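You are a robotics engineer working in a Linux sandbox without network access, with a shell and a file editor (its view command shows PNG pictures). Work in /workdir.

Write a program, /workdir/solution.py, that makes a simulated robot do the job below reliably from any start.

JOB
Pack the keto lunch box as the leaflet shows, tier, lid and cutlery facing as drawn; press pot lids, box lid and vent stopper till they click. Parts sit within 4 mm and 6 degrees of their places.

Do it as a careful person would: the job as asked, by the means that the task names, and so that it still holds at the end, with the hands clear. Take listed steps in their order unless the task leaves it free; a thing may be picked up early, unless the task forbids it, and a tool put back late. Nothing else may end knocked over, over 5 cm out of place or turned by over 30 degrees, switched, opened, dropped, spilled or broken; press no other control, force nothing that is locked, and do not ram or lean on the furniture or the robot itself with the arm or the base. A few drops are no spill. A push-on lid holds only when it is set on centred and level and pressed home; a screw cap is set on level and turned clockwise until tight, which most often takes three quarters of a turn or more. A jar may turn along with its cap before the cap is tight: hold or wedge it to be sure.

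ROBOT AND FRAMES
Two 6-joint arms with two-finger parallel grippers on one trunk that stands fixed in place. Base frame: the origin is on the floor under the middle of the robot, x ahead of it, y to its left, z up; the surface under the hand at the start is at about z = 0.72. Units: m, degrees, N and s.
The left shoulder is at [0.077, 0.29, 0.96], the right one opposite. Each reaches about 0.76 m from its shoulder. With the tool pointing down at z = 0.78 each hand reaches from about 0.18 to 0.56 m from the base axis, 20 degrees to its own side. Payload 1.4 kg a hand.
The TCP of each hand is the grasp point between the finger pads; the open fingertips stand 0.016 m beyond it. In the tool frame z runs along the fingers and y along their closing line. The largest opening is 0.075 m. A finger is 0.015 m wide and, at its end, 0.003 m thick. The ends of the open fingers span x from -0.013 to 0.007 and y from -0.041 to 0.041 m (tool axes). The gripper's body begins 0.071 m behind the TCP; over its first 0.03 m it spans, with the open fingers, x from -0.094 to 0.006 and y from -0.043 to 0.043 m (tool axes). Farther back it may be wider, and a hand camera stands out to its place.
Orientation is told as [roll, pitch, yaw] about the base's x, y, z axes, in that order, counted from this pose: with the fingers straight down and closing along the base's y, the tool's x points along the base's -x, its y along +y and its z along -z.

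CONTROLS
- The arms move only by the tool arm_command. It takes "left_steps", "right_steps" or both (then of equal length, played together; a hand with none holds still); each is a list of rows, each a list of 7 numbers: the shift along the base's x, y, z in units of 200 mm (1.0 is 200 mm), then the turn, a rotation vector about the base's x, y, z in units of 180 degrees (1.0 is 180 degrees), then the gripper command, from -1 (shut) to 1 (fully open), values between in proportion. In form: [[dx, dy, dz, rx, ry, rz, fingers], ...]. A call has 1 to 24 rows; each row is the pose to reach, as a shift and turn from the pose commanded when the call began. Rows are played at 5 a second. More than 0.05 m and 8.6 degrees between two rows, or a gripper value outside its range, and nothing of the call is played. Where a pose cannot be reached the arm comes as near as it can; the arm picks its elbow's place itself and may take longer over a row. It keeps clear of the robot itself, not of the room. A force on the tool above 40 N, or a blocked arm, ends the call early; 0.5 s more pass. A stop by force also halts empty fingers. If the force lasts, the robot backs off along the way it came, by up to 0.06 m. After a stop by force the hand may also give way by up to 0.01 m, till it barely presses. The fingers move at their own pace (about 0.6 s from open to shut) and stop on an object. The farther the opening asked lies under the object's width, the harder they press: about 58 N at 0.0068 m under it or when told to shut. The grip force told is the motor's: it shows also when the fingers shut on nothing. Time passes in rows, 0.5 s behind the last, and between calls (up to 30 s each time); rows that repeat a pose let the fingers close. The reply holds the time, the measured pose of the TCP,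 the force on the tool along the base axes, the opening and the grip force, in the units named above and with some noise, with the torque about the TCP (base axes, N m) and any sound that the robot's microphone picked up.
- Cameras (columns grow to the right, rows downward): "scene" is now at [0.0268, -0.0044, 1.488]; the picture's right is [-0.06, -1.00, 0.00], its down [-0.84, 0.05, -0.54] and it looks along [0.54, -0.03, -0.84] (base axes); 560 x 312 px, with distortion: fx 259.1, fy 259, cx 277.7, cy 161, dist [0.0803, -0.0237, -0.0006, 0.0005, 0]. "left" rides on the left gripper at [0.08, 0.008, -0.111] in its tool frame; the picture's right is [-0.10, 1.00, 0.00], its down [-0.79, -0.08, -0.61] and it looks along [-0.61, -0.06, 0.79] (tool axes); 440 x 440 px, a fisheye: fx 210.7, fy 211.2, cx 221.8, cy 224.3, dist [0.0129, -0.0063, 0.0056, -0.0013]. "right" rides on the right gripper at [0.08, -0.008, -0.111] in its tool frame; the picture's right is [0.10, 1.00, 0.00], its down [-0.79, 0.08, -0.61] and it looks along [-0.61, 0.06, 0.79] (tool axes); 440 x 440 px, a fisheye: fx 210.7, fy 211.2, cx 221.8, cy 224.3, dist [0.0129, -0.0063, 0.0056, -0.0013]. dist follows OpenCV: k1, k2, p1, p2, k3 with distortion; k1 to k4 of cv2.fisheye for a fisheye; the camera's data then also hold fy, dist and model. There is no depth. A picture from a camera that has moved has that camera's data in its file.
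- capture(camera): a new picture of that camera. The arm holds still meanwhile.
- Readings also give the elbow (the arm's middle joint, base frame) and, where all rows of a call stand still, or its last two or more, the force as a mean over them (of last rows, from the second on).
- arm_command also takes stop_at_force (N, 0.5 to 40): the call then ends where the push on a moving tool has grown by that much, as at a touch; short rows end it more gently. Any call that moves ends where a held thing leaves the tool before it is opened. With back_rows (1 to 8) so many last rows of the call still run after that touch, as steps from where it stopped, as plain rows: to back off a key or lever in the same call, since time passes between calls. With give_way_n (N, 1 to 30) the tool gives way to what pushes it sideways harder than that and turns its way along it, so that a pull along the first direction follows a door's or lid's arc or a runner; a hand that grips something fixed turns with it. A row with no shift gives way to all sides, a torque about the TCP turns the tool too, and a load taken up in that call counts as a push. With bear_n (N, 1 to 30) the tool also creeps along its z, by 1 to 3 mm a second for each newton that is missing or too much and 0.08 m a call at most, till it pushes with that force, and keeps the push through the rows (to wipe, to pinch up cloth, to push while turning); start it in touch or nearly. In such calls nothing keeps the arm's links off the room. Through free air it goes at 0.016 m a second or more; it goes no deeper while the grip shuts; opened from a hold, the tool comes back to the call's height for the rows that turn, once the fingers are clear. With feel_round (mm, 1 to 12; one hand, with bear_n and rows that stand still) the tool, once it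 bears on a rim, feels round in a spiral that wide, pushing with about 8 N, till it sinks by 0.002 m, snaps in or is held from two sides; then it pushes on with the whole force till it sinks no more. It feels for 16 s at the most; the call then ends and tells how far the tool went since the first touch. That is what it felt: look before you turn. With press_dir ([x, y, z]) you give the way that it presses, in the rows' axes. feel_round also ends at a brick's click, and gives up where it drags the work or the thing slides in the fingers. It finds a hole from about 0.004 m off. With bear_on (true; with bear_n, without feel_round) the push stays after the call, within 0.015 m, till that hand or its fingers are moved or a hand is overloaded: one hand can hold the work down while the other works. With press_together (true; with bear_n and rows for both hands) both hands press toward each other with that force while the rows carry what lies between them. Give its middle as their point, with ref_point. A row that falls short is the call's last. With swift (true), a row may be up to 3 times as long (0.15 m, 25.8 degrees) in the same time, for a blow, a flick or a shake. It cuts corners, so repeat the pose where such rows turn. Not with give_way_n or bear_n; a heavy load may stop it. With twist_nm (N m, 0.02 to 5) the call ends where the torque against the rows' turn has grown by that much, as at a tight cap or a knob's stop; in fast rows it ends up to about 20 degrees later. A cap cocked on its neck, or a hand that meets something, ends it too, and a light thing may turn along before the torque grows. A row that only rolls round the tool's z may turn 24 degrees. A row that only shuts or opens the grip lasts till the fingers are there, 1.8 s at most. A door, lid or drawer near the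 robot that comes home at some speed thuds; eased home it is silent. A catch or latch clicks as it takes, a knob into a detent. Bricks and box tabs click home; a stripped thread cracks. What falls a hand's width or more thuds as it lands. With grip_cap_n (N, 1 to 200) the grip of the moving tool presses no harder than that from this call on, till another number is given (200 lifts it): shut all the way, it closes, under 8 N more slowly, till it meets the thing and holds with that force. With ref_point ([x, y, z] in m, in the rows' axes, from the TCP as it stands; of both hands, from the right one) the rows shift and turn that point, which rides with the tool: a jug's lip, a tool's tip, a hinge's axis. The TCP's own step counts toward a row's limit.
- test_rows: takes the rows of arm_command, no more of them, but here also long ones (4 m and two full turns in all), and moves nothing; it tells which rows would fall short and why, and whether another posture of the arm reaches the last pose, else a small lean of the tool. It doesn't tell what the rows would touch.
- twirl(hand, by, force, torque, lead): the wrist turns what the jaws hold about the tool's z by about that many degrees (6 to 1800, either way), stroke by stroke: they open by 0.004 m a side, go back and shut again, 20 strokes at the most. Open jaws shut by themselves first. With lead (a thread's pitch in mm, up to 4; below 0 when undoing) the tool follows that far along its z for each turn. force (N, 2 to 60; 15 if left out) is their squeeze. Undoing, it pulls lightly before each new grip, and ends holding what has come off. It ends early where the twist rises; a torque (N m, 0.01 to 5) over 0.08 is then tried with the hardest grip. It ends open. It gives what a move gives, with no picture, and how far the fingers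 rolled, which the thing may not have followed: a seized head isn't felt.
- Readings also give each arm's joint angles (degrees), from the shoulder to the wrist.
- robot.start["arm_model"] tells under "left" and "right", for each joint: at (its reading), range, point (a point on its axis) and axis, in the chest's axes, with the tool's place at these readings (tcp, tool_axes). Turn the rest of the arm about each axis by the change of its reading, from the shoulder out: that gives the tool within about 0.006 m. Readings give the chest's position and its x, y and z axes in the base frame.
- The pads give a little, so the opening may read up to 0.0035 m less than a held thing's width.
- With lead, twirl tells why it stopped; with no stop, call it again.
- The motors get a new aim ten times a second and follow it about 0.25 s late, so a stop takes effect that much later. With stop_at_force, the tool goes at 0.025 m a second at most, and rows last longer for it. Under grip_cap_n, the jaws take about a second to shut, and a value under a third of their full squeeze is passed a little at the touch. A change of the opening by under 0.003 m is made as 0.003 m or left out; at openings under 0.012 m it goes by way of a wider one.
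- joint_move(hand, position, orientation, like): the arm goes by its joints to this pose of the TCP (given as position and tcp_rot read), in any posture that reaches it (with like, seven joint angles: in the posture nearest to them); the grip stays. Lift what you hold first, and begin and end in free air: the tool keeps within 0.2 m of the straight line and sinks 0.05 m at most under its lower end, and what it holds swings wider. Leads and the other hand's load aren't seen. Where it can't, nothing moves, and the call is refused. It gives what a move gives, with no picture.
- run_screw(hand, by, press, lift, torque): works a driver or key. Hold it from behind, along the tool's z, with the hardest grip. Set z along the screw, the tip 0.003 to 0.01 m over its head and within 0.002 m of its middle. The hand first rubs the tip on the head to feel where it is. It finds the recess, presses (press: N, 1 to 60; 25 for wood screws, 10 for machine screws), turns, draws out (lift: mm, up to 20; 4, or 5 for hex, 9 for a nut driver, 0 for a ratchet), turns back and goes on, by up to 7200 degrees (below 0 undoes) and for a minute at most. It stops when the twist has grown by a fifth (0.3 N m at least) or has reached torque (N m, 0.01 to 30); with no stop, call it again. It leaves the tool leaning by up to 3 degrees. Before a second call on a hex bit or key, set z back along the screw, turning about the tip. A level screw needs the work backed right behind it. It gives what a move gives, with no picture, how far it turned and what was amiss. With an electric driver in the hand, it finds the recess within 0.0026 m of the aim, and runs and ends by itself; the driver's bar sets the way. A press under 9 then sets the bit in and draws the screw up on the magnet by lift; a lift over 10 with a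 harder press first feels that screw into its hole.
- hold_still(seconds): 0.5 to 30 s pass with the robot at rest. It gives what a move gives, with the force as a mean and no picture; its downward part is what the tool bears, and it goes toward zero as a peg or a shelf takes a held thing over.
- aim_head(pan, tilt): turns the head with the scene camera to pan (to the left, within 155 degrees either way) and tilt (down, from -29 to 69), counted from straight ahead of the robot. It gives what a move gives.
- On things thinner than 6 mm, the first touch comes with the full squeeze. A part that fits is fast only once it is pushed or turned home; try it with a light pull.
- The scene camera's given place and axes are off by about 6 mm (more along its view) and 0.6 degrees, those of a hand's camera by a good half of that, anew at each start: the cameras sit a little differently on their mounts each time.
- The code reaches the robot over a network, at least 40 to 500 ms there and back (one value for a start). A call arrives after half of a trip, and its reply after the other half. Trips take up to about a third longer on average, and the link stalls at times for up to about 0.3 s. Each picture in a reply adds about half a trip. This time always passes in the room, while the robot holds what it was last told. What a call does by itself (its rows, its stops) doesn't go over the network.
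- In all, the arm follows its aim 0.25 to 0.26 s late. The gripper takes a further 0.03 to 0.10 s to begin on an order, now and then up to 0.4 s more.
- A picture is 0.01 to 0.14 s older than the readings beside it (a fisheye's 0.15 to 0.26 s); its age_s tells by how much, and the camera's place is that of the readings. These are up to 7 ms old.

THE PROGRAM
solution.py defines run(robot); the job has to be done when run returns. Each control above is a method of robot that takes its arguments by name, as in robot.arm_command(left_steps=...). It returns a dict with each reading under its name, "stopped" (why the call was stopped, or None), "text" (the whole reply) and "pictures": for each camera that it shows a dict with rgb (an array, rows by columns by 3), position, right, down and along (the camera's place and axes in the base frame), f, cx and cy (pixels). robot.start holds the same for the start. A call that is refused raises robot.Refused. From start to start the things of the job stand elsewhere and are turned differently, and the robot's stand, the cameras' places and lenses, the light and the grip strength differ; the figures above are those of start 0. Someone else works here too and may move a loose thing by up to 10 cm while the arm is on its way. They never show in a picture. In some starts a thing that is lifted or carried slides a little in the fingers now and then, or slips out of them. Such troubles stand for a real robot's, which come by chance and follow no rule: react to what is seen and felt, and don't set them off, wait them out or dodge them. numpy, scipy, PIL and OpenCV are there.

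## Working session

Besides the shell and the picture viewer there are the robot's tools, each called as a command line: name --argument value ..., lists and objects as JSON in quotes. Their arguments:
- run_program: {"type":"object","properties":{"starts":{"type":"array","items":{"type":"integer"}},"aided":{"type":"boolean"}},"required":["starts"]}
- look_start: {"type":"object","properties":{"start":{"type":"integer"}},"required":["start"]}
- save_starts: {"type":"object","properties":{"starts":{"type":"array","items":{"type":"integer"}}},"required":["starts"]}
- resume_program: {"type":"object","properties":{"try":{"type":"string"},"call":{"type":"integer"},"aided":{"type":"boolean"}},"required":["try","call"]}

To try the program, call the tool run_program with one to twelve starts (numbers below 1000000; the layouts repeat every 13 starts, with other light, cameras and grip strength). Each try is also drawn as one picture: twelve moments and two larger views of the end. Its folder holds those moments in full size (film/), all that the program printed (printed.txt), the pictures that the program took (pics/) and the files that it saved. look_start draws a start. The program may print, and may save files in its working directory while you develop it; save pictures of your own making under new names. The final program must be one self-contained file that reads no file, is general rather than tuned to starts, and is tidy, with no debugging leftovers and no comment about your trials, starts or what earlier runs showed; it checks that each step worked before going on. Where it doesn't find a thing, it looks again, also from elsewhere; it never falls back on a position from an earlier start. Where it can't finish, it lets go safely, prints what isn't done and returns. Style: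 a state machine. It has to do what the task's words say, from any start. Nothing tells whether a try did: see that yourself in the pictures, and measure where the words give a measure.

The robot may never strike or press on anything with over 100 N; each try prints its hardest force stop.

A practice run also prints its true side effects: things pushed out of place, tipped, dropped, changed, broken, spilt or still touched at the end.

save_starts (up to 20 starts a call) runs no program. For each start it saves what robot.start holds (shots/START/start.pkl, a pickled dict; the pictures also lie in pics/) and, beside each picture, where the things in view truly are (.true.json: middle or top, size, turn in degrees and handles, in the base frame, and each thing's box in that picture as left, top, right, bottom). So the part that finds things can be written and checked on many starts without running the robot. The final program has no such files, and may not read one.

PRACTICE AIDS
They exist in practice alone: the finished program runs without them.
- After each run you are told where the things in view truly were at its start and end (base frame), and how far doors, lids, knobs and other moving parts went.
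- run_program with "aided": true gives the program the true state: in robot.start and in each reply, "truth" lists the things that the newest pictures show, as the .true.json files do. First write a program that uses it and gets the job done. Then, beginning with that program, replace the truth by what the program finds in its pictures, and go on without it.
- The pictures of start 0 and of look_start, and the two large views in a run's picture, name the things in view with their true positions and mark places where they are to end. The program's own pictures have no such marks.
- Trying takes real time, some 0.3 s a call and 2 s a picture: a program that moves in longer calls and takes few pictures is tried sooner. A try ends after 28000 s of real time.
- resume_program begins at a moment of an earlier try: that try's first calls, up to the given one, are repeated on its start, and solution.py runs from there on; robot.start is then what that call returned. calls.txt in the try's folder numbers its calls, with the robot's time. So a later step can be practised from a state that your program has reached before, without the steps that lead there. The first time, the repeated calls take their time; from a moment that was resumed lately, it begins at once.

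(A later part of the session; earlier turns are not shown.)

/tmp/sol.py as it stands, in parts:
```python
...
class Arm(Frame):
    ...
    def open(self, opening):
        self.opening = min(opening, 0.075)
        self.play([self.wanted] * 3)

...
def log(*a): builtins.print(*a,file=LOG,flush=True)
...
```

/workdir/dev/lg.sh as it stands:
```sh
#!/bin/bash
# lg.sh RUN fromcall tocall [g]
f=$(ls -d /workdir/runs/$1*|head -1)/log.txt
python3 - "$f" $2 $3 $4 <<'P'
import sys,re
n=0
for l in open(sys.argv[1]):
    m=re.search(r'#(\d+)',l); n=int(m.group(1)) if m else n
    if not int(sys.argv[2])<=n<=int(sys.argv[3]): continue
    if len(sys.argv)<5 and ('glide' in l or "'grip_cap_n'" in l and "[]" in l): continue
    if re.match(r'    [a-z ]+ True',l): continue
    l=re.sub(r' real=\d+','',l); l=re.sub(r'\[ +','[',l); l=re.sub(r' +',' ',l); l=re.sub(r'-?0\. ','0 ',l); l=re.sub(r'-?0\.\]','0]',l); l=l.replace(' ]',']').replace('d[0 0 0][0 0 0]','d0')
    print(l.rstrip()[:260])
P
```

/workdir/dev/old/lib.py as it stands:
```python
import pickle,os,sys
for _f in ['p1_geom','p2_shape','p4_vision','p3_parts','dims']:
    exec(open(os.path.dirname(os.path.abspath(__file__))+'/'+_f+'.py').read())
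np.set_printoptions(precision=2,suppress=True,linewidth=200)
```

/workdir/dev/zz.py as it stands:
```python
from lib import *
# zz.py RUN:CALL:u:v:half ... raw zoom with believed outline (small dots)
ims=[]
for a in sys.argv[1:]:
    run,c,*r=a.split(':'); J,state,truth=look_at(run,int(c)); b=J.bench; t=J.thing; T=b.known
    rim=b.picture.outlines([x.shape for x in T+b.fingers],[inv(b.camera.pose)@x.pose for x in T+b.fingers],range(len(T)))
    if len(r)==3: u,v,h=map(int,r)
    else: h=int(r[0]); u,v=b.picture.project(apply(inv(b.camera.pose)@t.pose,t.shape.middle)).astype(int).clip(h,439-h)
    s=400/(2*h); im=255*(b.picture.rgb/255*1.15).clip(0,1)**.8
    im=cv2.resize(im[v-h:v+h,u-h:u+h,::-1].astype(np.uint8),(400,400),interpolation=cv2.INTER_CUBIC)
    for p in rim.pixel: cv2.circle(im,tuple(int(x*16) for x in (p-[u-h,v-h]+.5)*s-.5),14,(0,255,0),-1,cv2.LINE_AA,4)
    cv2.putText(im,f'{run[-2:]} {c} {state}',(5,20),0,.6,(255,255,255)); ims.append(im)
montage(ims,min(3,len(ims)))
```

```bash
cd /workdir && dev/lg.sh 026_start59 448 462 g| cut -c1-230; echo; dev/lg.sh 026_start60 462 478 g| cut -c1-230; echo; dev/lg.sh 026_start56 458 472 g| cut -c1-230
```

```text
 look #448 cam[1.2 -0.4 0.1] | divider 56 0.93 d[-0.1 0 0][0 0 0] | err[-4.4 -5.6 -0.4] tilt 4.1/4 | off[-4.5 -10.3 97.6][-0.9 0 -0.8] lift 98.2 Fz -0.1 w 2.3
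 glide #449 miss [1.7 1.4 4.6][0.5 -0.5 0.3] bias [1.3 -1.4 0.1][0 -0.2 -0.3] F [2.6, 1.9, -0.7]
 glide #450 miss [0 0.7 -0.3][0.2 0 0.2] bias [2.1 -0.7 2.4][0.2 -0.5 -0.1] F [-5.0, -3.5, -2.0]
align 12 divider #450 t=1448
 glide #451 miss [-1.1 -0.6 -2.5][-0.1 0.3 0.1] bias [2.1 -0.4 2.3][0.3 -0.5 -0.1] F [5.7, 3.3, -0.7]
 glide #452 miss [0.6 0.5 2.][0 -0.1 0] bias [1.6 -0.7 1.][0.2 -0.3 0] F [-7.6, -4.6, -0.8]
 look #453 cam[1. 0.2 0.4] | divider 56 0.93 d[0 0 0.1][0 0 0] | err[-4.5 -6.2 0] tilt 3.2/3 | off[-0.1 -1.4 18.4][0 -0.2 0.1] lift 18.7 Fz -0.8 w 2.3
lower 12 divider #453 t=1459
 glide #454 miss [-2.8 -0.4 -13.6][0 1.1 0.3] bias [1.8 -0.5 2.][0.2 -0.4 0] F [2.2, 2.5, 5.1]
 look #455 cam[0.6 0.3 -0.1] | divider 56 0.93 d[0 0 0.1][0 0 0] | err[-4. -5.1 -0.8] tilt 4.2/4 | off[0.9 -5.1 13.4][-1.1 -0.1 -0.2] lift 13.8 Fz 5.1 w 2.3
release 12 divider #455 t=1465
 glide #458 miss [3.5 1.2 6.6][0.5 -1. 0] bias [0 0 0][0 0 0] F [-5.6, -3.5, -2.3]
check 12 divider #459 t=1476
 look #460 cam[1.3 -0.8 -0.1] | divider 113 0.39 d[1.1 2.5 0][0 0 0.3] | err[22.9 -4.8 14.6] tilt 0.0/90 | off[1.1 -0.1 0][3.2 0 0.1] lift 0.1 Fz -2.2 w 25.4
 errors 1:0.22 2:0.35 7:0.36 8:0.47
 truth [0.459, 0.003, 0.743] [0.742, 0.745] -90.0 90
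next_step 12 divider #460 t=1476
plan 12 divider #460 t=1476
 grasp right lean 20 yaw 90 -> -0 [481.9 -3.4 779.7] [330.4 -421. 777.1]
approach 12 divider #460 t=1476
 look #462 cam[0 0.6 -0.3] | divider 113 0.37 d[0.4 -0.3 0][0.1 0 -0.1] | err[23.2 -4.4 14.7] tilt 0.1/90
pick 12 divider #462 t=1481

 look #462 cam[0.3 -1. 0.2] | divider 70 0.92 d0 | err[-2.3 0.6 1.3] tilt 4.4/4 | off[-13.7 23.1 9.6][-0.5 0 0.2] lift 11.5 Fz 0.8 w 2.2
 glide #463 miss [24.8 14. 13.][0.1 -0.4 0.3] bias [15. 15. 25.][5. -6.9 -0.2] F [0.9, 1.1, -0.8]
 glide #464 miss [23.1 12.6 12.5][-0.1 0.4 -0.3] bias [15. 15. 25.][5.1 -7.3 0.1] F [-3.7, -2.7, -0.1]
 glide #465 miss [24.5 12.7 11.2][0.2 -0.1 -0.2] bias [15. 15. 25.][5. -7. -0.1] F [-6.1, -3.1, -0.5]
 look #466 cam[0.4 -1.1 0.3] | divider 70 0.92 d0 | err[-1.9 0.2 1.] tilt 5.0/5 | off[-14.3 24.7 7.1][0.1 0.3 0] lift 9.6 Fz -0.5 w 2.2
 glide #467 miss [24.3 14.1 14.5][0.1 -0.4 0.3] bias [15. 15. 25.][5.2 -7. -0.3] F [-7.7, -4.6, -0.6]
 glide #468 miss [22.2 10.6 10.1][-0.7 0.7 -0.3] bias [15. 15. 25.][5.3 -7.4 0] F [5.3, 3.7, -0.3]
 glide #469 miss [24.2 13. 11.4][0.4 -0.4 0.1] bias [15. 15. 25.][4.7 -6.7 -0.3] F [-5.6, -3.5, -0.4]
 look #470 cam[-0.8 0 0.2] | divider 70 0.92 d0 | err[-1.9 0.9 0.8] tilt 5.4/5 | off[-13.7 26. 6.8][0.5 0.6 -0.1] lift 9.7 Fz -0.4 w 2.2
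lower 12 divider #470 t=1540
 glide #471 miss [18.7 9.1 -1.4][-0.4 1.4 0.3] bias [15. 15. 25.][5.1 -7.1 -0.1] F [-4.9, -3.0, 1.2]
 look #472 cam[-0.8 0 -0.2] | divider 70 0.91 d[0 0 0][0 0.1 0] | err[-1.9 1. 0.9] tilt 3.6/3 | off[-9.1 18.4 -0.5][-1.3 -0.3 -0.3] lift 1.3 Fz 1.2 w 2.2
release 12 divider #472 t=1546
 glide #475 miss [0.4 2.6 2.8][0.4 -0.3 0.1] bias [0 0 0][0 0 0] F [-2.8, -3.0, -0.6]
check 12 divider #476 t=1557
 look #477 cam[-0.9 -0.1 0.1] | divider 113 0.36 d[0.4 -26.7 0.3][-5.2 0.2 -0.7] | err[-33.4 2.6 32.1] tilt 5.2/99 | off[-7.5 -9.6 1.1][-10.1 0.3 -0.7] lift 0.9 Fz -1.5 w 25.1
 errors 1:0.30 2:0.35 7:0.39 8:0.14
 truth [0.528, -0.009, 0.726] [0.72, 0.732] -91.0 99
next_step 12 divider #477 t=1557
plan 12 divider #477 t=1557
 grasp right lean 16 yaw 90 -> 0 [493.1 17.9 780.1] [322.4 -437. 776.9]
approach 12 divider #477 t=1557

 glide #458 miss [-2.4 -2.5 -2.8][-0.5 0.3 0.1] bias [1.9 2.3 3.7][0.3 -0.4 -0.1] F [0.4, 0.7, -0.3]
 look #459 cam[-1.1 0.8 0.4] | divider 54 0.92 d0 | err[-5.2 -0.5 -0.1] tilt 6.4/7 | off[3.6 -3.9 22.9][-0.2 -0.4 0] lift 23.7 Fz -0.3 w 2.2
 glide #460 miss [-2.1 -0.4 -3.5][-0.3 0.3 0] bias [0.7 1.1 2.3][0 -0.3 0] F [5.7, 5.1, -0.4]
 glide #461 miss [1. -0.4 -1.5][0.1 -0.1 -0.1] bias [-0.3 0.9 0.5][-0.1 -0.1 0] F [-6.8, -5.6, 0.0]
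 look #462 cam[-0.8 -0.1 0.5] | divider 54 0.92 d0 | err[-5.5 -0.6 0.7] tilt 6.0/6 | off[0.1 -0.4 22.][0.2 0.1 0.1] lift 22.1 Fz 0.0 w 2.2
 glide #463 miss [-0.2 -0.3 -1.][-0.2 0.1 -0.1] bias [0.2 0.7 -0.3][-0.1 -0.1 -0.1] F [9.7, 7.8, 0.0]
 look #464 cam[-1.3 0.3 -1.] | divider 54 0.92 d0 | err[-4.7 -1.2 0.6] tilt 6.1/6 | off[0.7 -1. 19.9][0 -0.1 0.1] lift 20.0 Fz 0.0 w 2.2
lower 12 divider #464 t=1460
 glide #465 miss [-3.8 0 0.4][0 1.1 -0.1] bias [0.1 0.5 -0.7][-0.2 -0.1 -0.2] F [-3.3, -3.5, 0.6]
 look #466 cam[0.4 -1. 0.2] | divider 54 0.92 d[0 0 0.1][0 0 0] | err[-5. -0.9 -0.3] tilt 7.3/8 | off[-1. -5.2 -0.5][-1.2 0 0] lift 0.1 Fz 0.6 w 2.2
release 12 divider #466 t=1466
 glide #469 miss [2.1 0.6 2.4][0 -0.5 -0.2] bias [0 0 0][0 0 0] F [4.8, 3.8, -0.5]
check 12 divider #470 t=1476
 look #471 cam[-0.8 0.5 0] | divider 113 0.74 d[-1.5 2.5 0][-0.2 0 0.4] | err[-4.9 -1.5 -0.1] tilt 0.2/8 | off[-1.5 -1.6 -0.2][5.9 -0.2 0.5] lift 0.4 Fz -1.7 w 25.2
 errors 1:0.41 2:0.28 7:0.50 8:0.60
 truth [0.494, -0.001, 0.758] [0.728, 0.788] -90.0 8
next_step 12 divider #471 t=1476
plan 12 divider #471 t=1476
 grasp right lean 16 yaw 90 -> -0 [489. -3.3 780] [323.9 -416.6 777.3]
approach 12 divider #471 t=1476
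```

```bash
cd /workdir/dev && timeout 100 python3 zz.py 026_start59:457:90 026_start59:454:90 026_start59:460:90 026_start59:462:90 026_start60:432:90 026_start60:477:90 2>&1 | tail -1; ls ../runs/026_start59/l04[4-6]* ../runs/026_start60/l04[6-8]*
```

```text
FileNotFoundError: [Errno 2] No such file or directory: '/workdir/runs/026_start59/l0457.pkl'
../runs/026_start59/l0440.pkl
../runs/026_start59/l0444.pkl
../runs/026_start59/l0446.pkl
../runs/026_start59/l0448.pkl
../runs/026_start59/l0453.pkl
../runs/026_start59/l0455.pkl
../runs/026_start59/l0460.pkl
../runs/026_start59/l0462.pkl
../runs/026_start59/l0465.pkl
../runs/026_start60/l0462.pkl
../runs/026_start60/l0466.pkl
../runs/026_start60/l0470.pkl
../runs/026_start60/l0472.pkl
../runs/026_start60/l0477.pkl
../runs/026_start60/l0479.pkl
../runs/026_start60/l0482.pkl
```

```bash
cd /workdir && dev/lg.sh 026_start51 64 117 g| cut -c1-250; echo; dev/lg.sh 026_start58 65 94 g| cut -c1-250
```

```text
 look #64 cam[-0.1 -0.2 0.2] | box 116 0.87 d[0 -0.1 0][0 0 0] | cradle 121 0.68 d[-0.1 0.1 -0.1][0.1 0 0.1] | err[2.9 2.1 0.4] tilt 0.1/0 | off[-0.2 -1.2 -0.1][0.1 0 0.5] lift 0.1 Fz 0.6 w 25.2
 errors 1:0.31
 truth [0.332, -0.382, 0.748] [0.724, 0.772] -91.0 0
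next_step 2 cradle #64 t=206
plan 2 ice pack #64 t=206
 grasp right lean 8 yaw -91 -> -1 [485.7 -445.9 752.5] [336. -460.1 747.6]
approach 2 ice pack #64 t=206
 look #66 cam[0.2 -1.4 0.2] | ice pack 94 0.88 d[0 -0.1 0][0 0 0] | err[4.1 1.3 -0.6] tilt 0.6/0
pick 2 ice pack #66 t=213
 glide #67 miss [0 0 -0.9][0 0.2 0] bias [0 0 0][0 0 0] F [-3.8, 1.4, 0.6]
 look #68 cam[-0.2 -0.8 -0.4] | ice pack 94 0.90 d[-0.2 0 0][0 0 0] | err[3.9 1.3 -0.5] tilt 0.6/0
 glide #69 miss [1.6 -0.1 1.2][-0.1 -0.2 0.1] bias [0 0 -0.4][0 0.1 0] F [3.6, -0.5, -0.3]
 #70 {'grip_cap_n': 200} [] w 0.0505 g 54.0 F [0.9, -1.3, -0.5]
 look #71 cam[-0.3 0.3 -0.1] | err[3.8 2. -0.3] tilt 8.4/0
 glide #72 miss [1.8 -1.5 8.3][-0.3 -0.7 0.1] bias [0.8 0 0.2][-0.1 0 0.1] F [-0.6, -0.3, -1.9]
carry 2 ice pack #72 t=233
 look #74 cam[0.4 -0.2 0] | ice pack 73 0.81 d[0.1 0.1 0.1][0 -0.5 0.1] | err[3.3 2.8 0.1] tilt 9.6/2 | off[18.9 -140.2 85.1][7.8 7.1 -90.4] lift 82.3 Fz -2.5 w 50.5
 look #76 cam[0.3 1.1 0.4] | box 154 0.76 d[-0.1 -0.2 0][0 0 0] | ice pack 73 0.81 d[0.1 0 0.1][0 -0.4 0] | err[3.8 2.4 -0.2] tilt 8.3/1 | off[1.6 1.6 92.4][1. 8.3 0] lift 90.7 Fz -1.1 w 50.5
 glide #77 miss [2.3 -1.5 3.2][-0.5 -0.6 0.1] bias [0.8 0 0.2][-0.1 0 0.1] F [0.7, 0.1, -1.0]
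 glide #78 miss [0.5 -0.5 1.2][-0.2 -0.2 0] bias [1.9 -0.8 1.8][-0.3 -0.3 0.1] F [1.6, 0.1, -0.5]
align 2 ice pack #78 t=253
 glide #79 miss [-0.1 -0.6 0.4][-0.1 0.2 0.1] bias [2.2 -1.1 2.4][-0.4 -0.4 0.1] F [-0.4, 0.6, -1.9]
 look #80 cam[0.1 -0.6 0.3] | box 111 0.81 d[0 0.1 0][0 0 0] | ice pack 54 0.57 d[0.1 0.1 0][0 -0.2 0] | err[3.3 2.3 -0.5] tilt 8.7/2 | off[-0.7 -0.1 12.2][-0.1 8.8 -0.2] lift 9.2 Fz -1.9 w 50.5
lower 2 ice pack #80 t=258
 glide #81 miss [-0.5 0.1 -1.7][-0.2 0.1 -0.2] bias [2.1 -1.3 2.6][-0.5 -0.3 0.1] F [1.9, -0.2, 0.5]
 look #82 cam[0.3 0.3 0.2] | box 106 0.82 d0 | ice pack 53 0.56 d[0 0 0][0 -0.1 0] | err[3.9 1.6 -0.6] tilt 8.7/2 | off[-0.4 -0.7 5.][-0.2 8.7 0.2] lift 2.1 Fz 0.5 w 50.5
release 2 ice pack #82 t=265
 glide #85 miss [1.7 -1.8 3.7][-0.2 -0.5 -0.2] bias [0 0 0][0 0 0] F [-0.4, -0.7, -2.4]
check 2 ice pack #86 t=275
 look #87 cam[0.3 -0.3 0.1] | box 164 0.76 d[-0.2 0.5 0][0 0 0] | ice pack 79 0.80 d[2.7 -0.7 0][-0.1 0 -0.3] | err[5.1 1.7 -2.5] tilt 0.1/6 | off[2.9 -1.4 0][-0.1 0 -0.1] lift 0.8 Fz -2.4 w 58.3
 look #89 cam[-0.7 0.1 -0.1] | box 85 0.91 d[0.3 0 0][0 0 0] | cradle 146 0.89 d0 | ice pack 94 0.84 d[-0.3 0.2 -0.1][0 -0.2 -0.1] | err[5. 1.1 -2.6] tilt 0.3/6 | off[2.6 -1.2 -0.1][-0.1 -0.3 -0.2] lift 0.8 Fz 0.0 w 58.3
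 look #91 cam[0 -0.3 0.2] | box 122 0.90 d[0 -0.1 0][0 0 0] | cradle 102 0.63 d[-0.1 0 0][0 0 0] | ice pack 89 0.83 d[0.5 0.2 0.1][-0.1 0 0] | err[4.7 1.6 -2.5] tilt 0.3/6 | off[3.1 -1. -0.1][-0.2 -0.3 -0.2] lift 0.9 Fz -0.4 w 58.3
 errors 1:0.30 2:0.81
 truth [0.332, -0.459, 0.736] [0.724, 0.747] 89.0 6
next_step 2 ice pack #91 t=288
plan 2 ice pack #91 t=288
 grasp right lean 8 yaw -1 -> -1 [337. -455.8 749.5] [336.3 -460.4 747.7]
approach 2 ice pack #91 t=288
 look #93 cam[0.4 1. 0.2] | ice pack 80 0.80 d[0.2 -0.1 0][-0.1 0 0] | err[4.7 1.9 -2.6] tilt 0.4/6
pick 2 ice pack #93 t=293
 glide #94 miss [1.3 0.4 0.9][-0.1 0 0.1] bias [0 0 0][0 0 0] F [-0.5, 1.0, -0.3]
 look #95 cam[0.1 -0.1 0.4] | ice pack 74 0.61 d[0 -0.1 0][0 0 0] | err[4.8 1.9 -2.5] tilt 0.4/6
 glide #96 miss [1.4 -0.3 0.3][-0.1 -0.3 0.1] bias [0.6 0.2 0.5][0 0 0] F [-2.0, 0.7, 0.1]
 #97 {'grip_cap_n': 200} [] w 0.0513 g 56.6 F [0.2, -0.4, -0.3]
 look #98 cam[0.4 0 0.5] | err[2.7 2.2 -2.1] tilt 8.5/6
 glide #99 miss [3.1 -3.4 4.7][-0.6 -0.9 -0.1] bias [1.3 0.1 0.6][-0.1 -0.2 0.1] F [2.4, -1.9, -3.7]
retry 2 ice pack #99 t=313
 glide #100 miss [-0.1 -0.3 1.][-0.3 0.2 0] bias [1.3 0.1 0.6][-0.1 -0.2 0.1] F [0.2, 0.0, -1.2]
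align 2 ice pack #100 t=319
 glide #101 miss [1.8 -1. 2.4][-0.6 -0.5 -0.2] bias [1.3 0.1 0.6][-0.1 -0.2 0.1] F [-0.7, -1.0, -1.2]
 glide #102 miss [1.3 -1.1 1.3][-0.4 -0.3 -0.1] bias [2.2 -0.4 1.8][-0.3 -0.4 0] F [-1.1, 1.1, -1.0]
 glide #103 miss [0.3 -0.1 0.5][-0.1 0 0.2] bias [2.9 -1. 2.4][-0.5 -0.5 -0.1] F [0.8, -0.2, -1.9]
 look #104 cam[0.3 0.3 0.2] | box 114 0.80 d0 | ice pack 56 0.56 d[0.1 0 0.1][0 -0.1 0.2] | err[3.6 2. -1.5] tilt 8.8/6 | off[-0.1 -0.1 12.][-0.1 8.8 0] lift 8.9 Fz -1.9 w 51.3
lower 2 ice pack #104 t=336
 glide #105 miss [0.2 -2.1 1.6][-0.3 0 0] bias [3.1 -1. 2.7][-0.6 -0.5 0] F [0.0, -0.5, -0.7]
 glide #106 miss [0.3 -0.4 1.4][-0.2 -0.1 -0.3] bias [3.2 -2.1 2.7][-0.6 -0.5 0] F [-1.4, 0.8, -1.1]
 glide #107 miss [-0.1 -1.6 1.7][-0.3 0.1 -0.1] bias [3.2 -2.1 2.7][-0.6 -0.5 0] F [-0.7, 0.1, -1.5]
 glide #108 miss [0.5 0.5 1.7][-0.2 -0.3 -0.3] bias [3.1 -2.9 2.7][-0.6 -0.5 0] F [0.2, 0.3, -3.1]
 glide #109 miss [0.4 -0.1 1.5][-0.4 0.1 0] bias [3.1 -2.9 2.7][-0.6 -0.5 0] F [-1.5, 0.4, -1.7]
 look #110 cam[0.2 0.2 0.3] | box 109 0.82 d0 | ice pack 52 0.53 d[0.1 0.3 0][-0.1 -0.1 0] | err[3.1 1.9 -2.5] tilt 8.6/6 | off[-0.2 0.4 2.][-0.2 8.6 0] lift -0.8 Fz -1.7 w 51.3
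release 2 ice pack #110 t=364
 glide #113 miss [2.9 -1.4 3.8][-0.3 -0.5 -0.1] bias [0 0 0][0 0 0] F [0.3, 0.5, -1.3]
check 2 ice pack #114 t=374
 look #115 cam[0.3 0.5 0.2] | box 168 0.75 d[-0.1 0.2 0][0 0 0.1] | ice pack 76 0.81 d[1.2 -1.7 0][-0.1 0 0.3] | err[4.7 2.3 -2.4] tilt 0.1/6 | off[1.5 -0.8 0][-0.1 0 0.3] lift 0.8 Fz -3.2 w 56.3
 look #117 cam[-0.4 -0.2 0.1] | box 84 0.91 d[0.2 0.1 0][0 0 0] | cradle 146 0.89 d0 | ice pack 94 0.82 d[0.4 0 -0.1][0 0 0] | err[4.7 2.4 -2.5] tilt 0.1/6 | off[1.8 -0.8 -0.1][0 -0.1 0.3] lift 0.7 Fz 1.1 w 56.3
 errors 1:0.32 2:0.50
 truth [0.332, -0.461, 0.736] [0.724, 0.747] 90.0 6
next_step 3 ice pack #117 t=380
plan 3 pot #117 t=380
 grasp right lean 28 yaw -10 -> 9 [566.7 -397.2 765.8] [370.3 -301.1 762.3]
approach 3 pot #117 t=380

 look #65 cam[0.7 0.4 0.3] | box 112 0.90 d[0.1 0 0][0 0 0] | cradle 119 0.69 d[0 0.1 -0.1][-0.1 0 0] | err[-0.8 -5.4 0.3] tilt 0.0/0 | off[0 0.7 -0.1][0 -0.1 0.1] lift -0.1 Fz 0.5 w 25.1
 errors 1:0.17
 truth [0.334, -0.372, 0.748] [0.724, 0.772] -90.0 0
next_step 2 cradle #65 t=216
plan 2 ice pack #65 t=216
 grasp right lean 8 yaw -92 -> -0 [465.6 -452.1 750.7] [332.6 -457.4 747.5]
approach 2 ice pack #65 t=216
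 look #67 cam[0.9 0.7 0.2] | ice pack 94 0.91 d[0.2 -0.1 0][0 0 0] | err[-0.2 -6.6 -0.5] tilt 0.5/0
pick 2 ice pack #67 t=222
 glide #68 miss [0 0.3 -0.9][0.1 0.2 0] bias [0 0 0][0 0 0] F [4.0, -1.9, -1.3]
 look #69 cam[0.5 0.7 -0.4] | ice pack 94 0.88 d[-0.1 -0.1 0][0 0 0] | err[-0.3 -6.7 -0.5] tilt 0.5/0
 glide #70 miss [0.3 0.3 1.3][0 -0.2 0.1] bias [0 0.2 -0.5][0 0.1 0] F [-3.4, 1.7, 0.4]
 #71 {'grip_cap_n': 200} [] w 0.0494 g 43.3 F [-1.6, 0.4, -0.8]
 look #72 cam[0.5 0 0] | err[-1.3 -6.4 -0.4] tilt 0.3/0
 glide #73 miss [5.9 -2.4 9.6][-0.3 -1.4 0] bias [0.2 0.3 0.2][0 0 0.1] F [0.5, -0.3, -3.7]
carry 2 ice pack #73 t=242
 look #75 cam[0.9 0.6 -0.1] | ice pack 70 0.89 d[0 0.1 0.1][-0.1 0 0] | err[-0.9 -6. -0.3] tilt 3.0/3 | off[11.7 -123.4 82.5][2.8 1.7 -91.1] lift 82.4 Fz -3.5 w 49.4
 look #77 cam[0.2 0.3 0.2] | box 138 0.77 d[0.1 -0.1 0][0 0 0] | ice pack 70 0.88 d[-0.1 0.1 0.1][0.1 0.1 0] | err[-0.5 -5.4 0.2] tilt 8.8/8 | off[0.1 2.8 92.9][1.2 8.8 -0.5] lift 91.2 Fz -1.1 w 49.4
 glide #78 miss [2.5 -1.5 3.4][-0.7 -0.6 0.3] bias [0.2 0.3 0.2][0 0 0.1] F [0.8, -0.5, -1.3]
 glide #79 miss [0.9 -1.4 1.3][-0.3 -0.2 -0.2] bias [1.4 -0.4 1.9][-0.3 -0.3 0.2] F [0.9, 0.6, -1.0]
align 2 ice pack #79 t=262
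 glide #80 miss [-1.4 -0.7 -1.2][0 0.3 -0.5] bias [1.9 -1.2 2.6][-0.4 -0.4 0.1] F [-0.3, -0.2, -0.2]
 glide #81 miss [1.2 -0.6 1.][-0.1 -0.3 0] bias [1.2 -1.5 2.][-0.4 -0.3 -0.1] F [-0.5, 0.2, -1.9]
 glide #82 miss [0.6 -1.2 0.2][-0.3 -0.1 -0.1] bias [1.8 -1.8 2.5][-0.5 -0.4 -0.1] F [-0.2, 0.0, -1.6]
 look #83 cam[0.2 0.2 0.2] | box 110 0.83 d0 | ice pack 51 0.77 d0 | err[-0.4 -5.6 0.4] tilt 8.7/8 | off[0.8 0.4 12.1][0 8.7 0.1] lift 9.0 Fz -1.6 w 49.4
 glide #84 miss [0.7 0.2 -0.3][-0.1 -0.1 0] bias [2.1 -2.4 2.6][-0.6 -0.5 -0.2] F [-0.1, 0.2, -1.2]
 look #85 cam[-0.2 0.4 -0.1] | box 110 0.83 d0 | ice pack 51 0.77 d0 | err[-1. -5.8 -0.2] tilt 8.8/9 | off[-0.4 0.9 12.4][0.1 8.8 0.1] lift 9.3 Fz -1.2 w 49.4
lower 2 ice pack #85 t=286
 glide #86 miss [-0.8 -0.8 -0.8][0.2 0.1 0.2] bias [2.4 -2.3 2.5][-0.7 -0.5 -0.2] F [-0.9, -0.6, -0.5]
 look #87 cam[-0.5 -0.5 -0.1] | box 103 0.84 d0 | ice pack 49 0.76 d0 | err[-0.9 -5.8 0.4] tilt 9.2/9 | off[-0.5 -0.2 4.][-0.1 9.2 -0.4] lift 1.0 Fz -0.5 w 49.4
release 2 ice pack #87 t=292
 glide #90 miss [2.3 -2.1 3.3][-0.4 -0.5 0.1] bias [0 0 0][0 0 0] F [0.4, -0.1, -2.2]
check 2 ice pack #91 t=302
 look #92 cam[-0.2 0.1 0.3] | box 164 0.78 d[-0.1 -0.2 0][0 0 0] | ice pack 77 0.79 d[0.2 0.2 -0.1][0 0 -0.1] | err[-1.3 -5.3 0.5] tilt 0.1/0 | off[0.4 0.1 -0.1][0 0 -0.4] lift 0.6 Fz -1.8 w 56.2
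 look #94 cam[0.7 0.9 0.2] | box 82 0.91 d[0.1 0.2 0][0 0 0] | cradle 145 0.82 d0 | ice pack 94 0.80 d[0.1 0 -0.1][0.1 0 0.1] | err[-1.1 -5.4 0.3] tilt 0.2/0 | off[0.4 0 -0.2][0.1 0 -0.3] lift 0.6 Fz 2.2 w 56.2
 errors 1:0.27 2:0.11
 truth [0.333, -0.452, 0.733] [0.724, 0.742] 90.0 0
next_step 3 ice pack #94 t=308
plan 3 pot #94 t=308
 grasp right lean 24 yaw -10 -> 10 [549.3 -405. 766.] [366.6 -298.4 762.4]
approach 3 pot #94 t=308
```

```bash
cd /workdir && for r in 026_start54 026_start60 024_start4 023; do grep -h -A1 -E "^pick [0-9]+ (almond|blueberry)" /dev/null; done; python3 - <<'E'
import glob,re
for d in sorted(glob.glob('/workdir/runs/02[346]*')):
    for l in open(d+'/log.txt'):
        m=re.match(r'(\w+) (\d+) (.*?) ?#(\d+)',l)
        if m: st,name=m[1],m[3]
        elif l.startswith('  look') and st in('approach','pick') and 'cup' in name:
            q=re.findall(r'\| %s (\d+) (\S+) d'%name,l)
            if q and float(q[-1][1])<.39: print(d[-11:],st,l.strip()[:150])
E
```

```text
023_start27 approach look #549 cam[0.1 0.3 0. ] | almond cup 59 0.31 d[ 0.2  0.2 -0.2][-0.1  0.1 -0. ] | err[-0.6 -0.8 -0.8] tilt 1.4/0
023_start29 pick look #666 cam[ 0.1 -0.5  0.3] | blueberry cup 66 0.31 d[0. 0. 0.][0. 0. 0.] | err[ 9.6 -1.6 -1.3] tilt 0.4/0
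023_start33 pick look #570 cam[-0.8 -0.2 -0.1] | almond cup 70 0.21 d[-0.3 -0.3  0.1][-0.  0.  0.] | err[ -4.   -9.3 -11.7] tilt 0.0/0
023_start33 approach look #573 cam[-0.6 -0.8  0.4] | almond cup 70 0.38 d[10.1  6.9 -0.6][-0.  -0.1 -0. ] | err[  6.1  -2.4 -12.4] tilt 0.1/0
023_start33 pick look #577 cam[-0.6 -0.7  0. ] | almond cup 68 0.23 d[ 0.   0.1 -0. ][ 0.  0. -0.] | err[  6.7  -7.5 -12.6] tilt 0.3/0
023_start33 pick look #581 cam[-0.5 -0.1 -0.2] | almond cup 68 0.27 d[ 0.  0. -0.][ 0.  0. -0.] | err[  7.   -3.3 -13. ] tilt 0.4/0
023_start33 approach look #583 cam[ 0.2 -0.1  0.3] | almond cup 72 0.31 d[ 0.   0.1 -0. ][-0.  0.  0.] | err[  7.   -3.3 -13. ] tilt 0.4/0
024_start40 pick look #604 cam[-0.1 -0.8  0.4] | blueberry cup 66 0.38 d[0. 0. 0.][ 0. -0.  0.] | err[-0.7  0.1 -1.3] tilt 0.9/0
026_start54 pick look #654 cam[-0.2 -0.5  0.1] | blueberry cup 66 0.31 d[0. 0. 0.][0. 0. 0.] | err[-8.1 -4.8 -1.2] tilt 1.0/0
026_start54 pick look #658 cam[ 0.1  0.7 -1.6] | blueberry cup 67 0.38 d[-2.6  1.3  0.1][ 0.  -0.1 -0. ] | err[-10.7  -3.4  -1.1] tilt 1.0/0
026_start60 pick look #641 cam[-0.  -0.1 -0.2] | blueberry cup 66 0.09 d[0. 0. 0.][0. 0. 0.] | err[  8.4 -71.9  -1.2] tilt 0.3/0
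026_start60 approach look #643 cam[ 0.3 -0.2  0.1] | blueberry cup 67 0.04 d[-0. -0.  0.][-0. -0. -0.] | err[  8.4 -71.9  -1.2] tilt 0.3/0
```

```bash
cd /workdir/dev && timeout 100 python3 zz.py 026_start54:654:70 026_start54:658:70 023_start29:666:70 026_start54:598:70 026_start54:624:70 026_start54:622:70 2>&1 | tail -1; ./lg.sh 026_start54 585 625 | cut -c1-330
```

```text
AttributeError: 'Bench' object has no attribute 'fingers'
 look #589 cam[0.3 -0.2 0.3] | box 82 0.70 d0 | olive cup 39 0.78 d0 | err[-7.5 -4.2 0] tilt 0.4/0 | off[-0.1 -0.9 -1.][0.4 0.3 -0.1] lift -0.8 Fz 0.3 w 49.9
release 15 olive cup #589 t=1955
check 15 olive cup #593 t=1966
 look #594 cam[0.1 -1.1 0.3] | box 92 0.53 d[-0.2 0 0][0 0 0] | olive cup 60 0.54 d[-2.1 0.4 1.5][0.1 -4.9 0] | err[-11. -3.7 2.4] tilt 4.8/0 | off[-2.2 -0.3 1.5][0.1 -4.9 0] lift 3.7 Fz -2.7 w 66.9
 look #596 cam[0.1 -0.4 0.1] | box 0 0.00 d[-0.1 -0.1 0][0 0 0] | cradle 0 0.00 d0 | ice pack 0 0.00 d0 | cheese 0 0.00 d0 | cheese 0 0.00 d0 | olive cup 56 0.60 d[2.3 1.9 0.1][0 -0.4 0] | err[-9.3 -1.4 2.6] tilt 5.2/0 | off[0.1 1.7 1.7][0.1 -5.3 0] lift 4.2 F
 look #598 cam[-0.1 -0.3 0.2] | box 0 0.00 d[0 -0.2 0][0 0 0] | cradle 0 0.00 d0 | ice pack 0 0.00 d0 | cheese 0 0.00 d0 | cheese 0 0.00 d0 | olive cup 56 0.57 d[0 -1.4 -0.2][0 0.1 0] | err[-9.2 -2.7 2.4] tilt 5.2/0 | off[0.2 0.3 1.5][0 -5.2 0] lift 3.9 Fz -0.
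 errors 1:0.28 2:0.36 7:0.35 8:0.33 15:0.87
 truth [0.336, -0.377, 0.809] [0.795, 0.823] -80.0 0
next_step 15 olive cup #598 t=1979
plan 15 olive cup #598 t=1979
 grasp right lean 8 yaw -31 -> -21 [326.4 -380.6 827.5] [329.1 -380.2 826.]
approach 15 olive cup #598 t=1979
 look #600 cam[0.2 -0.3 0.2] | olive cup 69 0.53 d[-0.2 0.1 0][0 -0.1 0] | err[-9.5 -2.6 2.3] tilt 5.3/0
pick 15 olive cup #600 t=1993
 look #602 cam[-0.2 -0.8 0.7] | olive cup 63 0.64 d[-0.1 -0.1 -0.1][0 -0.2 0] | err[-9.7 -2.7 2.2] tilt 5.5/0
 look #607 cam[-0.3 -1. 0.1] | err[-9.4 -2.5 1.9] tilt 4.8/0
retry 15 olive cup #608 t=2019
align 15 olive cup #609 t=2024
 look #611 cam[0 -0.8 0] | box 82 0.46 d[0.1 0.1 0][0 0 0.1] | olive cup 55 0.79 d[0.2 -0.5 -1.2][0.9 1.5 0] | err[-9.1 -3.1 0.9] tilt 1.6/4 | off[0.3 -1.4 9.1][0.9 1.4 -0.3] lift 9.9 Fz 0.1 w 50.6
 look #613 cam[0.2 -0.1 0.1] | box 87 0.44 d0 | olive cup 54 0.82 d0 | err[-8.9 -3. 0.6] tilt 0.1/3 | off[0.8 0.6 9.7][0.2 -0.1 0] lift 9.8 Fz -1.0 w 50.6
lower 15 olive cup #613 t=2037
 look #615 cam[-0.1 -0.1 -0.1] | box 85 0.49 d0 | olive cup 54 0.78 d0 | err[-8.8 -2.9 0.6] tilt 0.1/3 | off[0.6 -0.3 0.7][0.2 -0.1 0] lift 0.8 Fz 2.2 w 50.6
release 15 olive cup #615 t=2044
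check 15 olive cup #619 t=2055
 look #620 cam[0 -0.9 0.2] | box 87 0.28 d0 | olive cup 56 0.56 d[0.1 2.5 4.][0 -12.9 0] | err[-12.3 -1.1 4.5] tilt 12.9/0 | off[0.9 2.5 4.][0 -12.9 0.1] lift 9.8 Fz -1.4 w 66.6
 look #622 cam[-0.4 -0.2 0.4] | box 0 0.00 d[0 -0.2 0][0 0 -0.1] | cradle 0 0.00 d0 | ice pack 0 0.00 d0 | cheese 0 0.00 d0 | cheese 0 0.00 d0 | olive cup 56 0.62 d[3.4 0.5 0.1][0 -0.6 0] | err[-9.7 0.4 5.3] tilt 13.5/0 | off[4.2 3. 4.9][0 -13.5 0.1] lift 10.9
 look #624 cam[0.1 -0.3 0.2] | box 0 0.00 d0 | cradle 0 0.00 d0 | ice pack 0 0.00 d0 | cheese 0 0.00 d0 | cheese 0 0.00 d0 | olive cup 56 0.44 d[-1.1 -3. -0.3][0 0.8 0] | err[-9.5 -2.7 4.8] tilt 12.7/0 | off[3.2 -0.1 4.3][-0.1 -12.7 0.1] lift 10.0 Fz 0.1 w 66.
 errors 1:0.28 2:0.37 7:0.35 8:0.33 15:2.11
 truth [0.337, -0.377, 0.809] [0.795, 0.823] -70.0 0
next_step 15 olive cup #624 t=2067
plan 15 olive cup #624 t=2067
 grasp right lean 14 yaw -22 -> -21 [325.3 -381.3 829.7] [328.5 -380.1 826.]
approach 15 olive cup #624 t=2067
```

View /workdir/v/a.png

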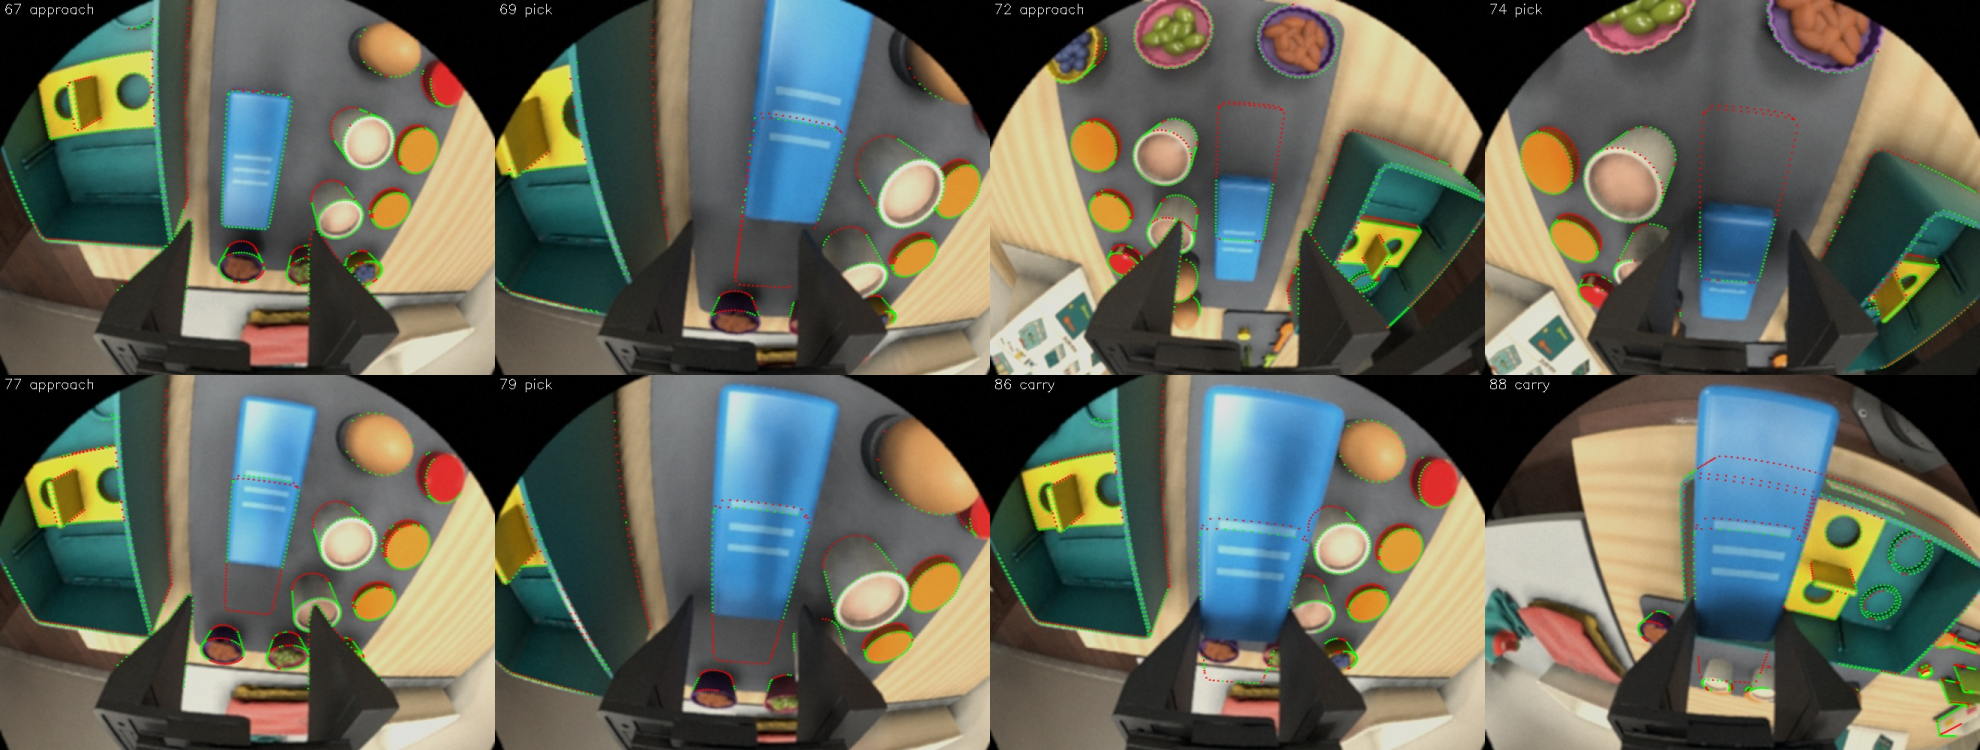

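```bash
cd /workdir/dev && sed -i 's/T+b.fingers/b.others()/g' zz.py && timeout 100 python3 zz.py 026_start54:654:70 026_start54:658:70 023_start29:666:70 026_start54:594:70 026_start54:620:70 026_start54:622:70 2>&1 | tail -1
```

```text
(no output)
```

View /workdir/v/a.png

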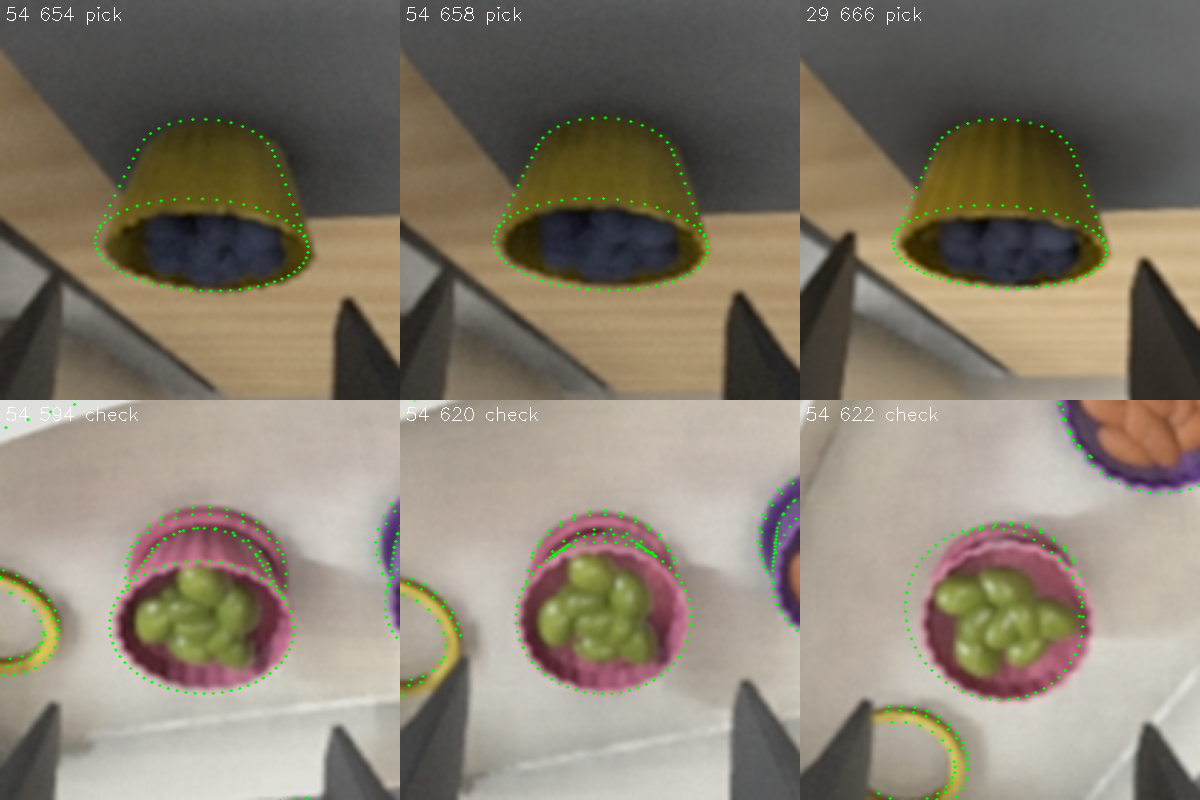

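```bash
cd /workdir/dev && cat rck.sh; cat rck.py 2>/dev/null; ls
```

```text
#!/bin/bash
cd /workdir/dev; o=$1; shift
(timeout 560 python3 rck.py $o 0 "$@" & timeout 560 python3 rck.py $o 1 "$@"; wait)
python3 - $o <<'P'
import pickle,sys,numpy as np
np.set_printoptions(precision=1,suppress=True)
R=sum([pickle.load(open(f'/tmp/{sys.argv[1]}{i}.pkl','rb')) for i in(0,1)],[])
for n in sorted({r['name'] for r in R}):
    v=sorted([r for r in R if r['name']==n],key=lambda r:r['run']); ok=[r for r in v if (r['true'] or 0)<3]
    print(n,len(v),'errors',np.percentile([r['error'] for r in ok],[50,80,100])*100,'off',np.mean([r['off'] for r in ok],0),np.std([r['off'] for r in ok],0),'true z',np.median([r['z'] or 0 for r in ok]).round(1))
    for r in v:
        if r['error']>.55 or (r['true'] or 0)>=3: print('    ',r['run'][9:],r['call'],r['n'],'e%.2f'%r['error'],r['off'],'tilt %.1f/%s'%(r['tilt'],r['true']),'z',r['z'] and round(r['z'],1),'held',r['held']*np.r_[[1e3]*3,[57.3]*3])
P
from lib import *
import re
# rck.py out part(0/1) names... : replays the checks of run 023/021 with the present source
def hop(J,run,c):
    K,state,truth=look_at(run,c); a,k=J.arm,K.arm; b=J.bench
    a.ordered,a.opening,a.width=k.ordered,k.opening,k.width
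    for f,g in zip(a.fingers,k.fingers): f.local=g.local
    a.arrive(K.bench.picture.camera@inv(a.mount),k.joints)
    b.picture,b.camera,b.fingers=K.bench.picture,a.camera,a.fingers
    return truth
Bench.capture=lambda s,arm=None:None
def checks(run):
    st=None; last=None; cur=None
    for l in open(f'/workdir/runs/{run}/log.txt'):
        m=re.match(r'(\w+) (\d+) (.*?) ?#(\d+)',l)
        if m:
            if cur: yield cur
            st=m; cur=(m[3],last,[]) if m[1]=='check' else None
        elif l.startswith('  look'):
            c=int(re.search(r'#(\d+)',l)[1])
            if cur: cur[2].append(c)
            else: last=c
def replay_check(run,before,calls,verbose=False):
    J,state,truth=look_at(run,before)
    if not J.base or not J.held: return
    for t in J.bench.things:
        if not t.held: t.freedom=t.loose()
    J.watch(); thing=J.thing; held=untwist(inv(J.goal)@thing.pose)
    thing.unclamp(J.base); J.root.loosen(J.root.variance(.5,0,0,.3)); J.arm.clicked=False
    it=iter(calls); T={}
    class End(Exception): pass
    w=J.watch
    def watch(*s):
        c=next(it,None)
        if c is None: raise End
        T['t']=hop(J,run,c); w(*s); T['n']=T.get('n',0)+1
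        if verbose: print('   ',c,'%.2f'%thing.match,untwist(inv(J.goal)@thing.pose)*np.r_[[1e3]*3,[1/DEG]*3])
    J.watch=watch; J.inspect=lambda *a:None
    try: J.check()
    except End: pass
    c=apply(thing.pose,Z*thing.shape.high[2]/2); tr=[u for u in T['t'] if NAMES.get(u['name'],u['name'])==thing.name]
    u=min(tr,key=lambda u:norm(c-u['centre'])) if tr else None
    off=inv(J.goal)@thing.pose
    return dict(run=run,call=calls[0],name=thing.name,n=T['n'],error=error(J.step),off=(apply(off,thing.shape.middle)-thing.shape.middle)*1e3,tilt=tilt_of(off),true=u and u['tilt'],z=u and (u['foot_top_z'][0]-.72)*1e3,err=(c-u['centre'])*1e3 if u else None,held=held,seen=thing.seen)
if __name__=='__main__':
    R=[]; t0=time.time()
    for d in sorted(glob.glob('/workdir/runs/'+os.environ.get('RUN','023')+'*'))[int(sys.argv[2])::2]:
        run=os.path.basename(d)
        for name,before,calls in checks(run):
            if name in sys.argv[3:] and calls:
                r=replay_check(run,before,calls)
                if r: R.append(r)
    pickle.dump(R,open(f'/tmp/{sys.argv[1]}{sys.argv[2]}.pkl','wb')); print(time.time()-t0)
D1.pkl
D2.pkl
ba.py
ba2.pkl
ba3.py
build.sh
ck.py
cmp.py
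crop.py
ex_dither.py
ex_geo.py
ex_press.py
ex_probe.py
ex_side.py
fit1.py
gal.py
gl.py
hand.py
hook.py
leaf.npy
lg.sh
lib.py
mk.py
mkparts.py
mkviews.py
mock.py
moved.py
ms.py
mv.py
old
opt.py
ov.py
parts_t.txt
plans.py
probe.pkl
raw.py
rck.py
rck.sh
reg.py
reg2.py
reg3.py
rel.py
rw.py
sm.py
t1.py
t10.py
t11.py
t12.py
t13.py
t14.py
t15.py
t16.py
t17.py
t2.py
t20.py
t21.py
t22.py
t23.py
t24.py
t3.py
t30.py
t31.py
t32.py
t33.py
t34.py
t35.py
t36.py
t37.py
t38.py
t39.py
t4.py
t47.py
t5.py
t50.py
t51.py
t6.py
t60.py
t7.py
t8.py
t9.py
views.pkl
zoom.py
zz.py
```

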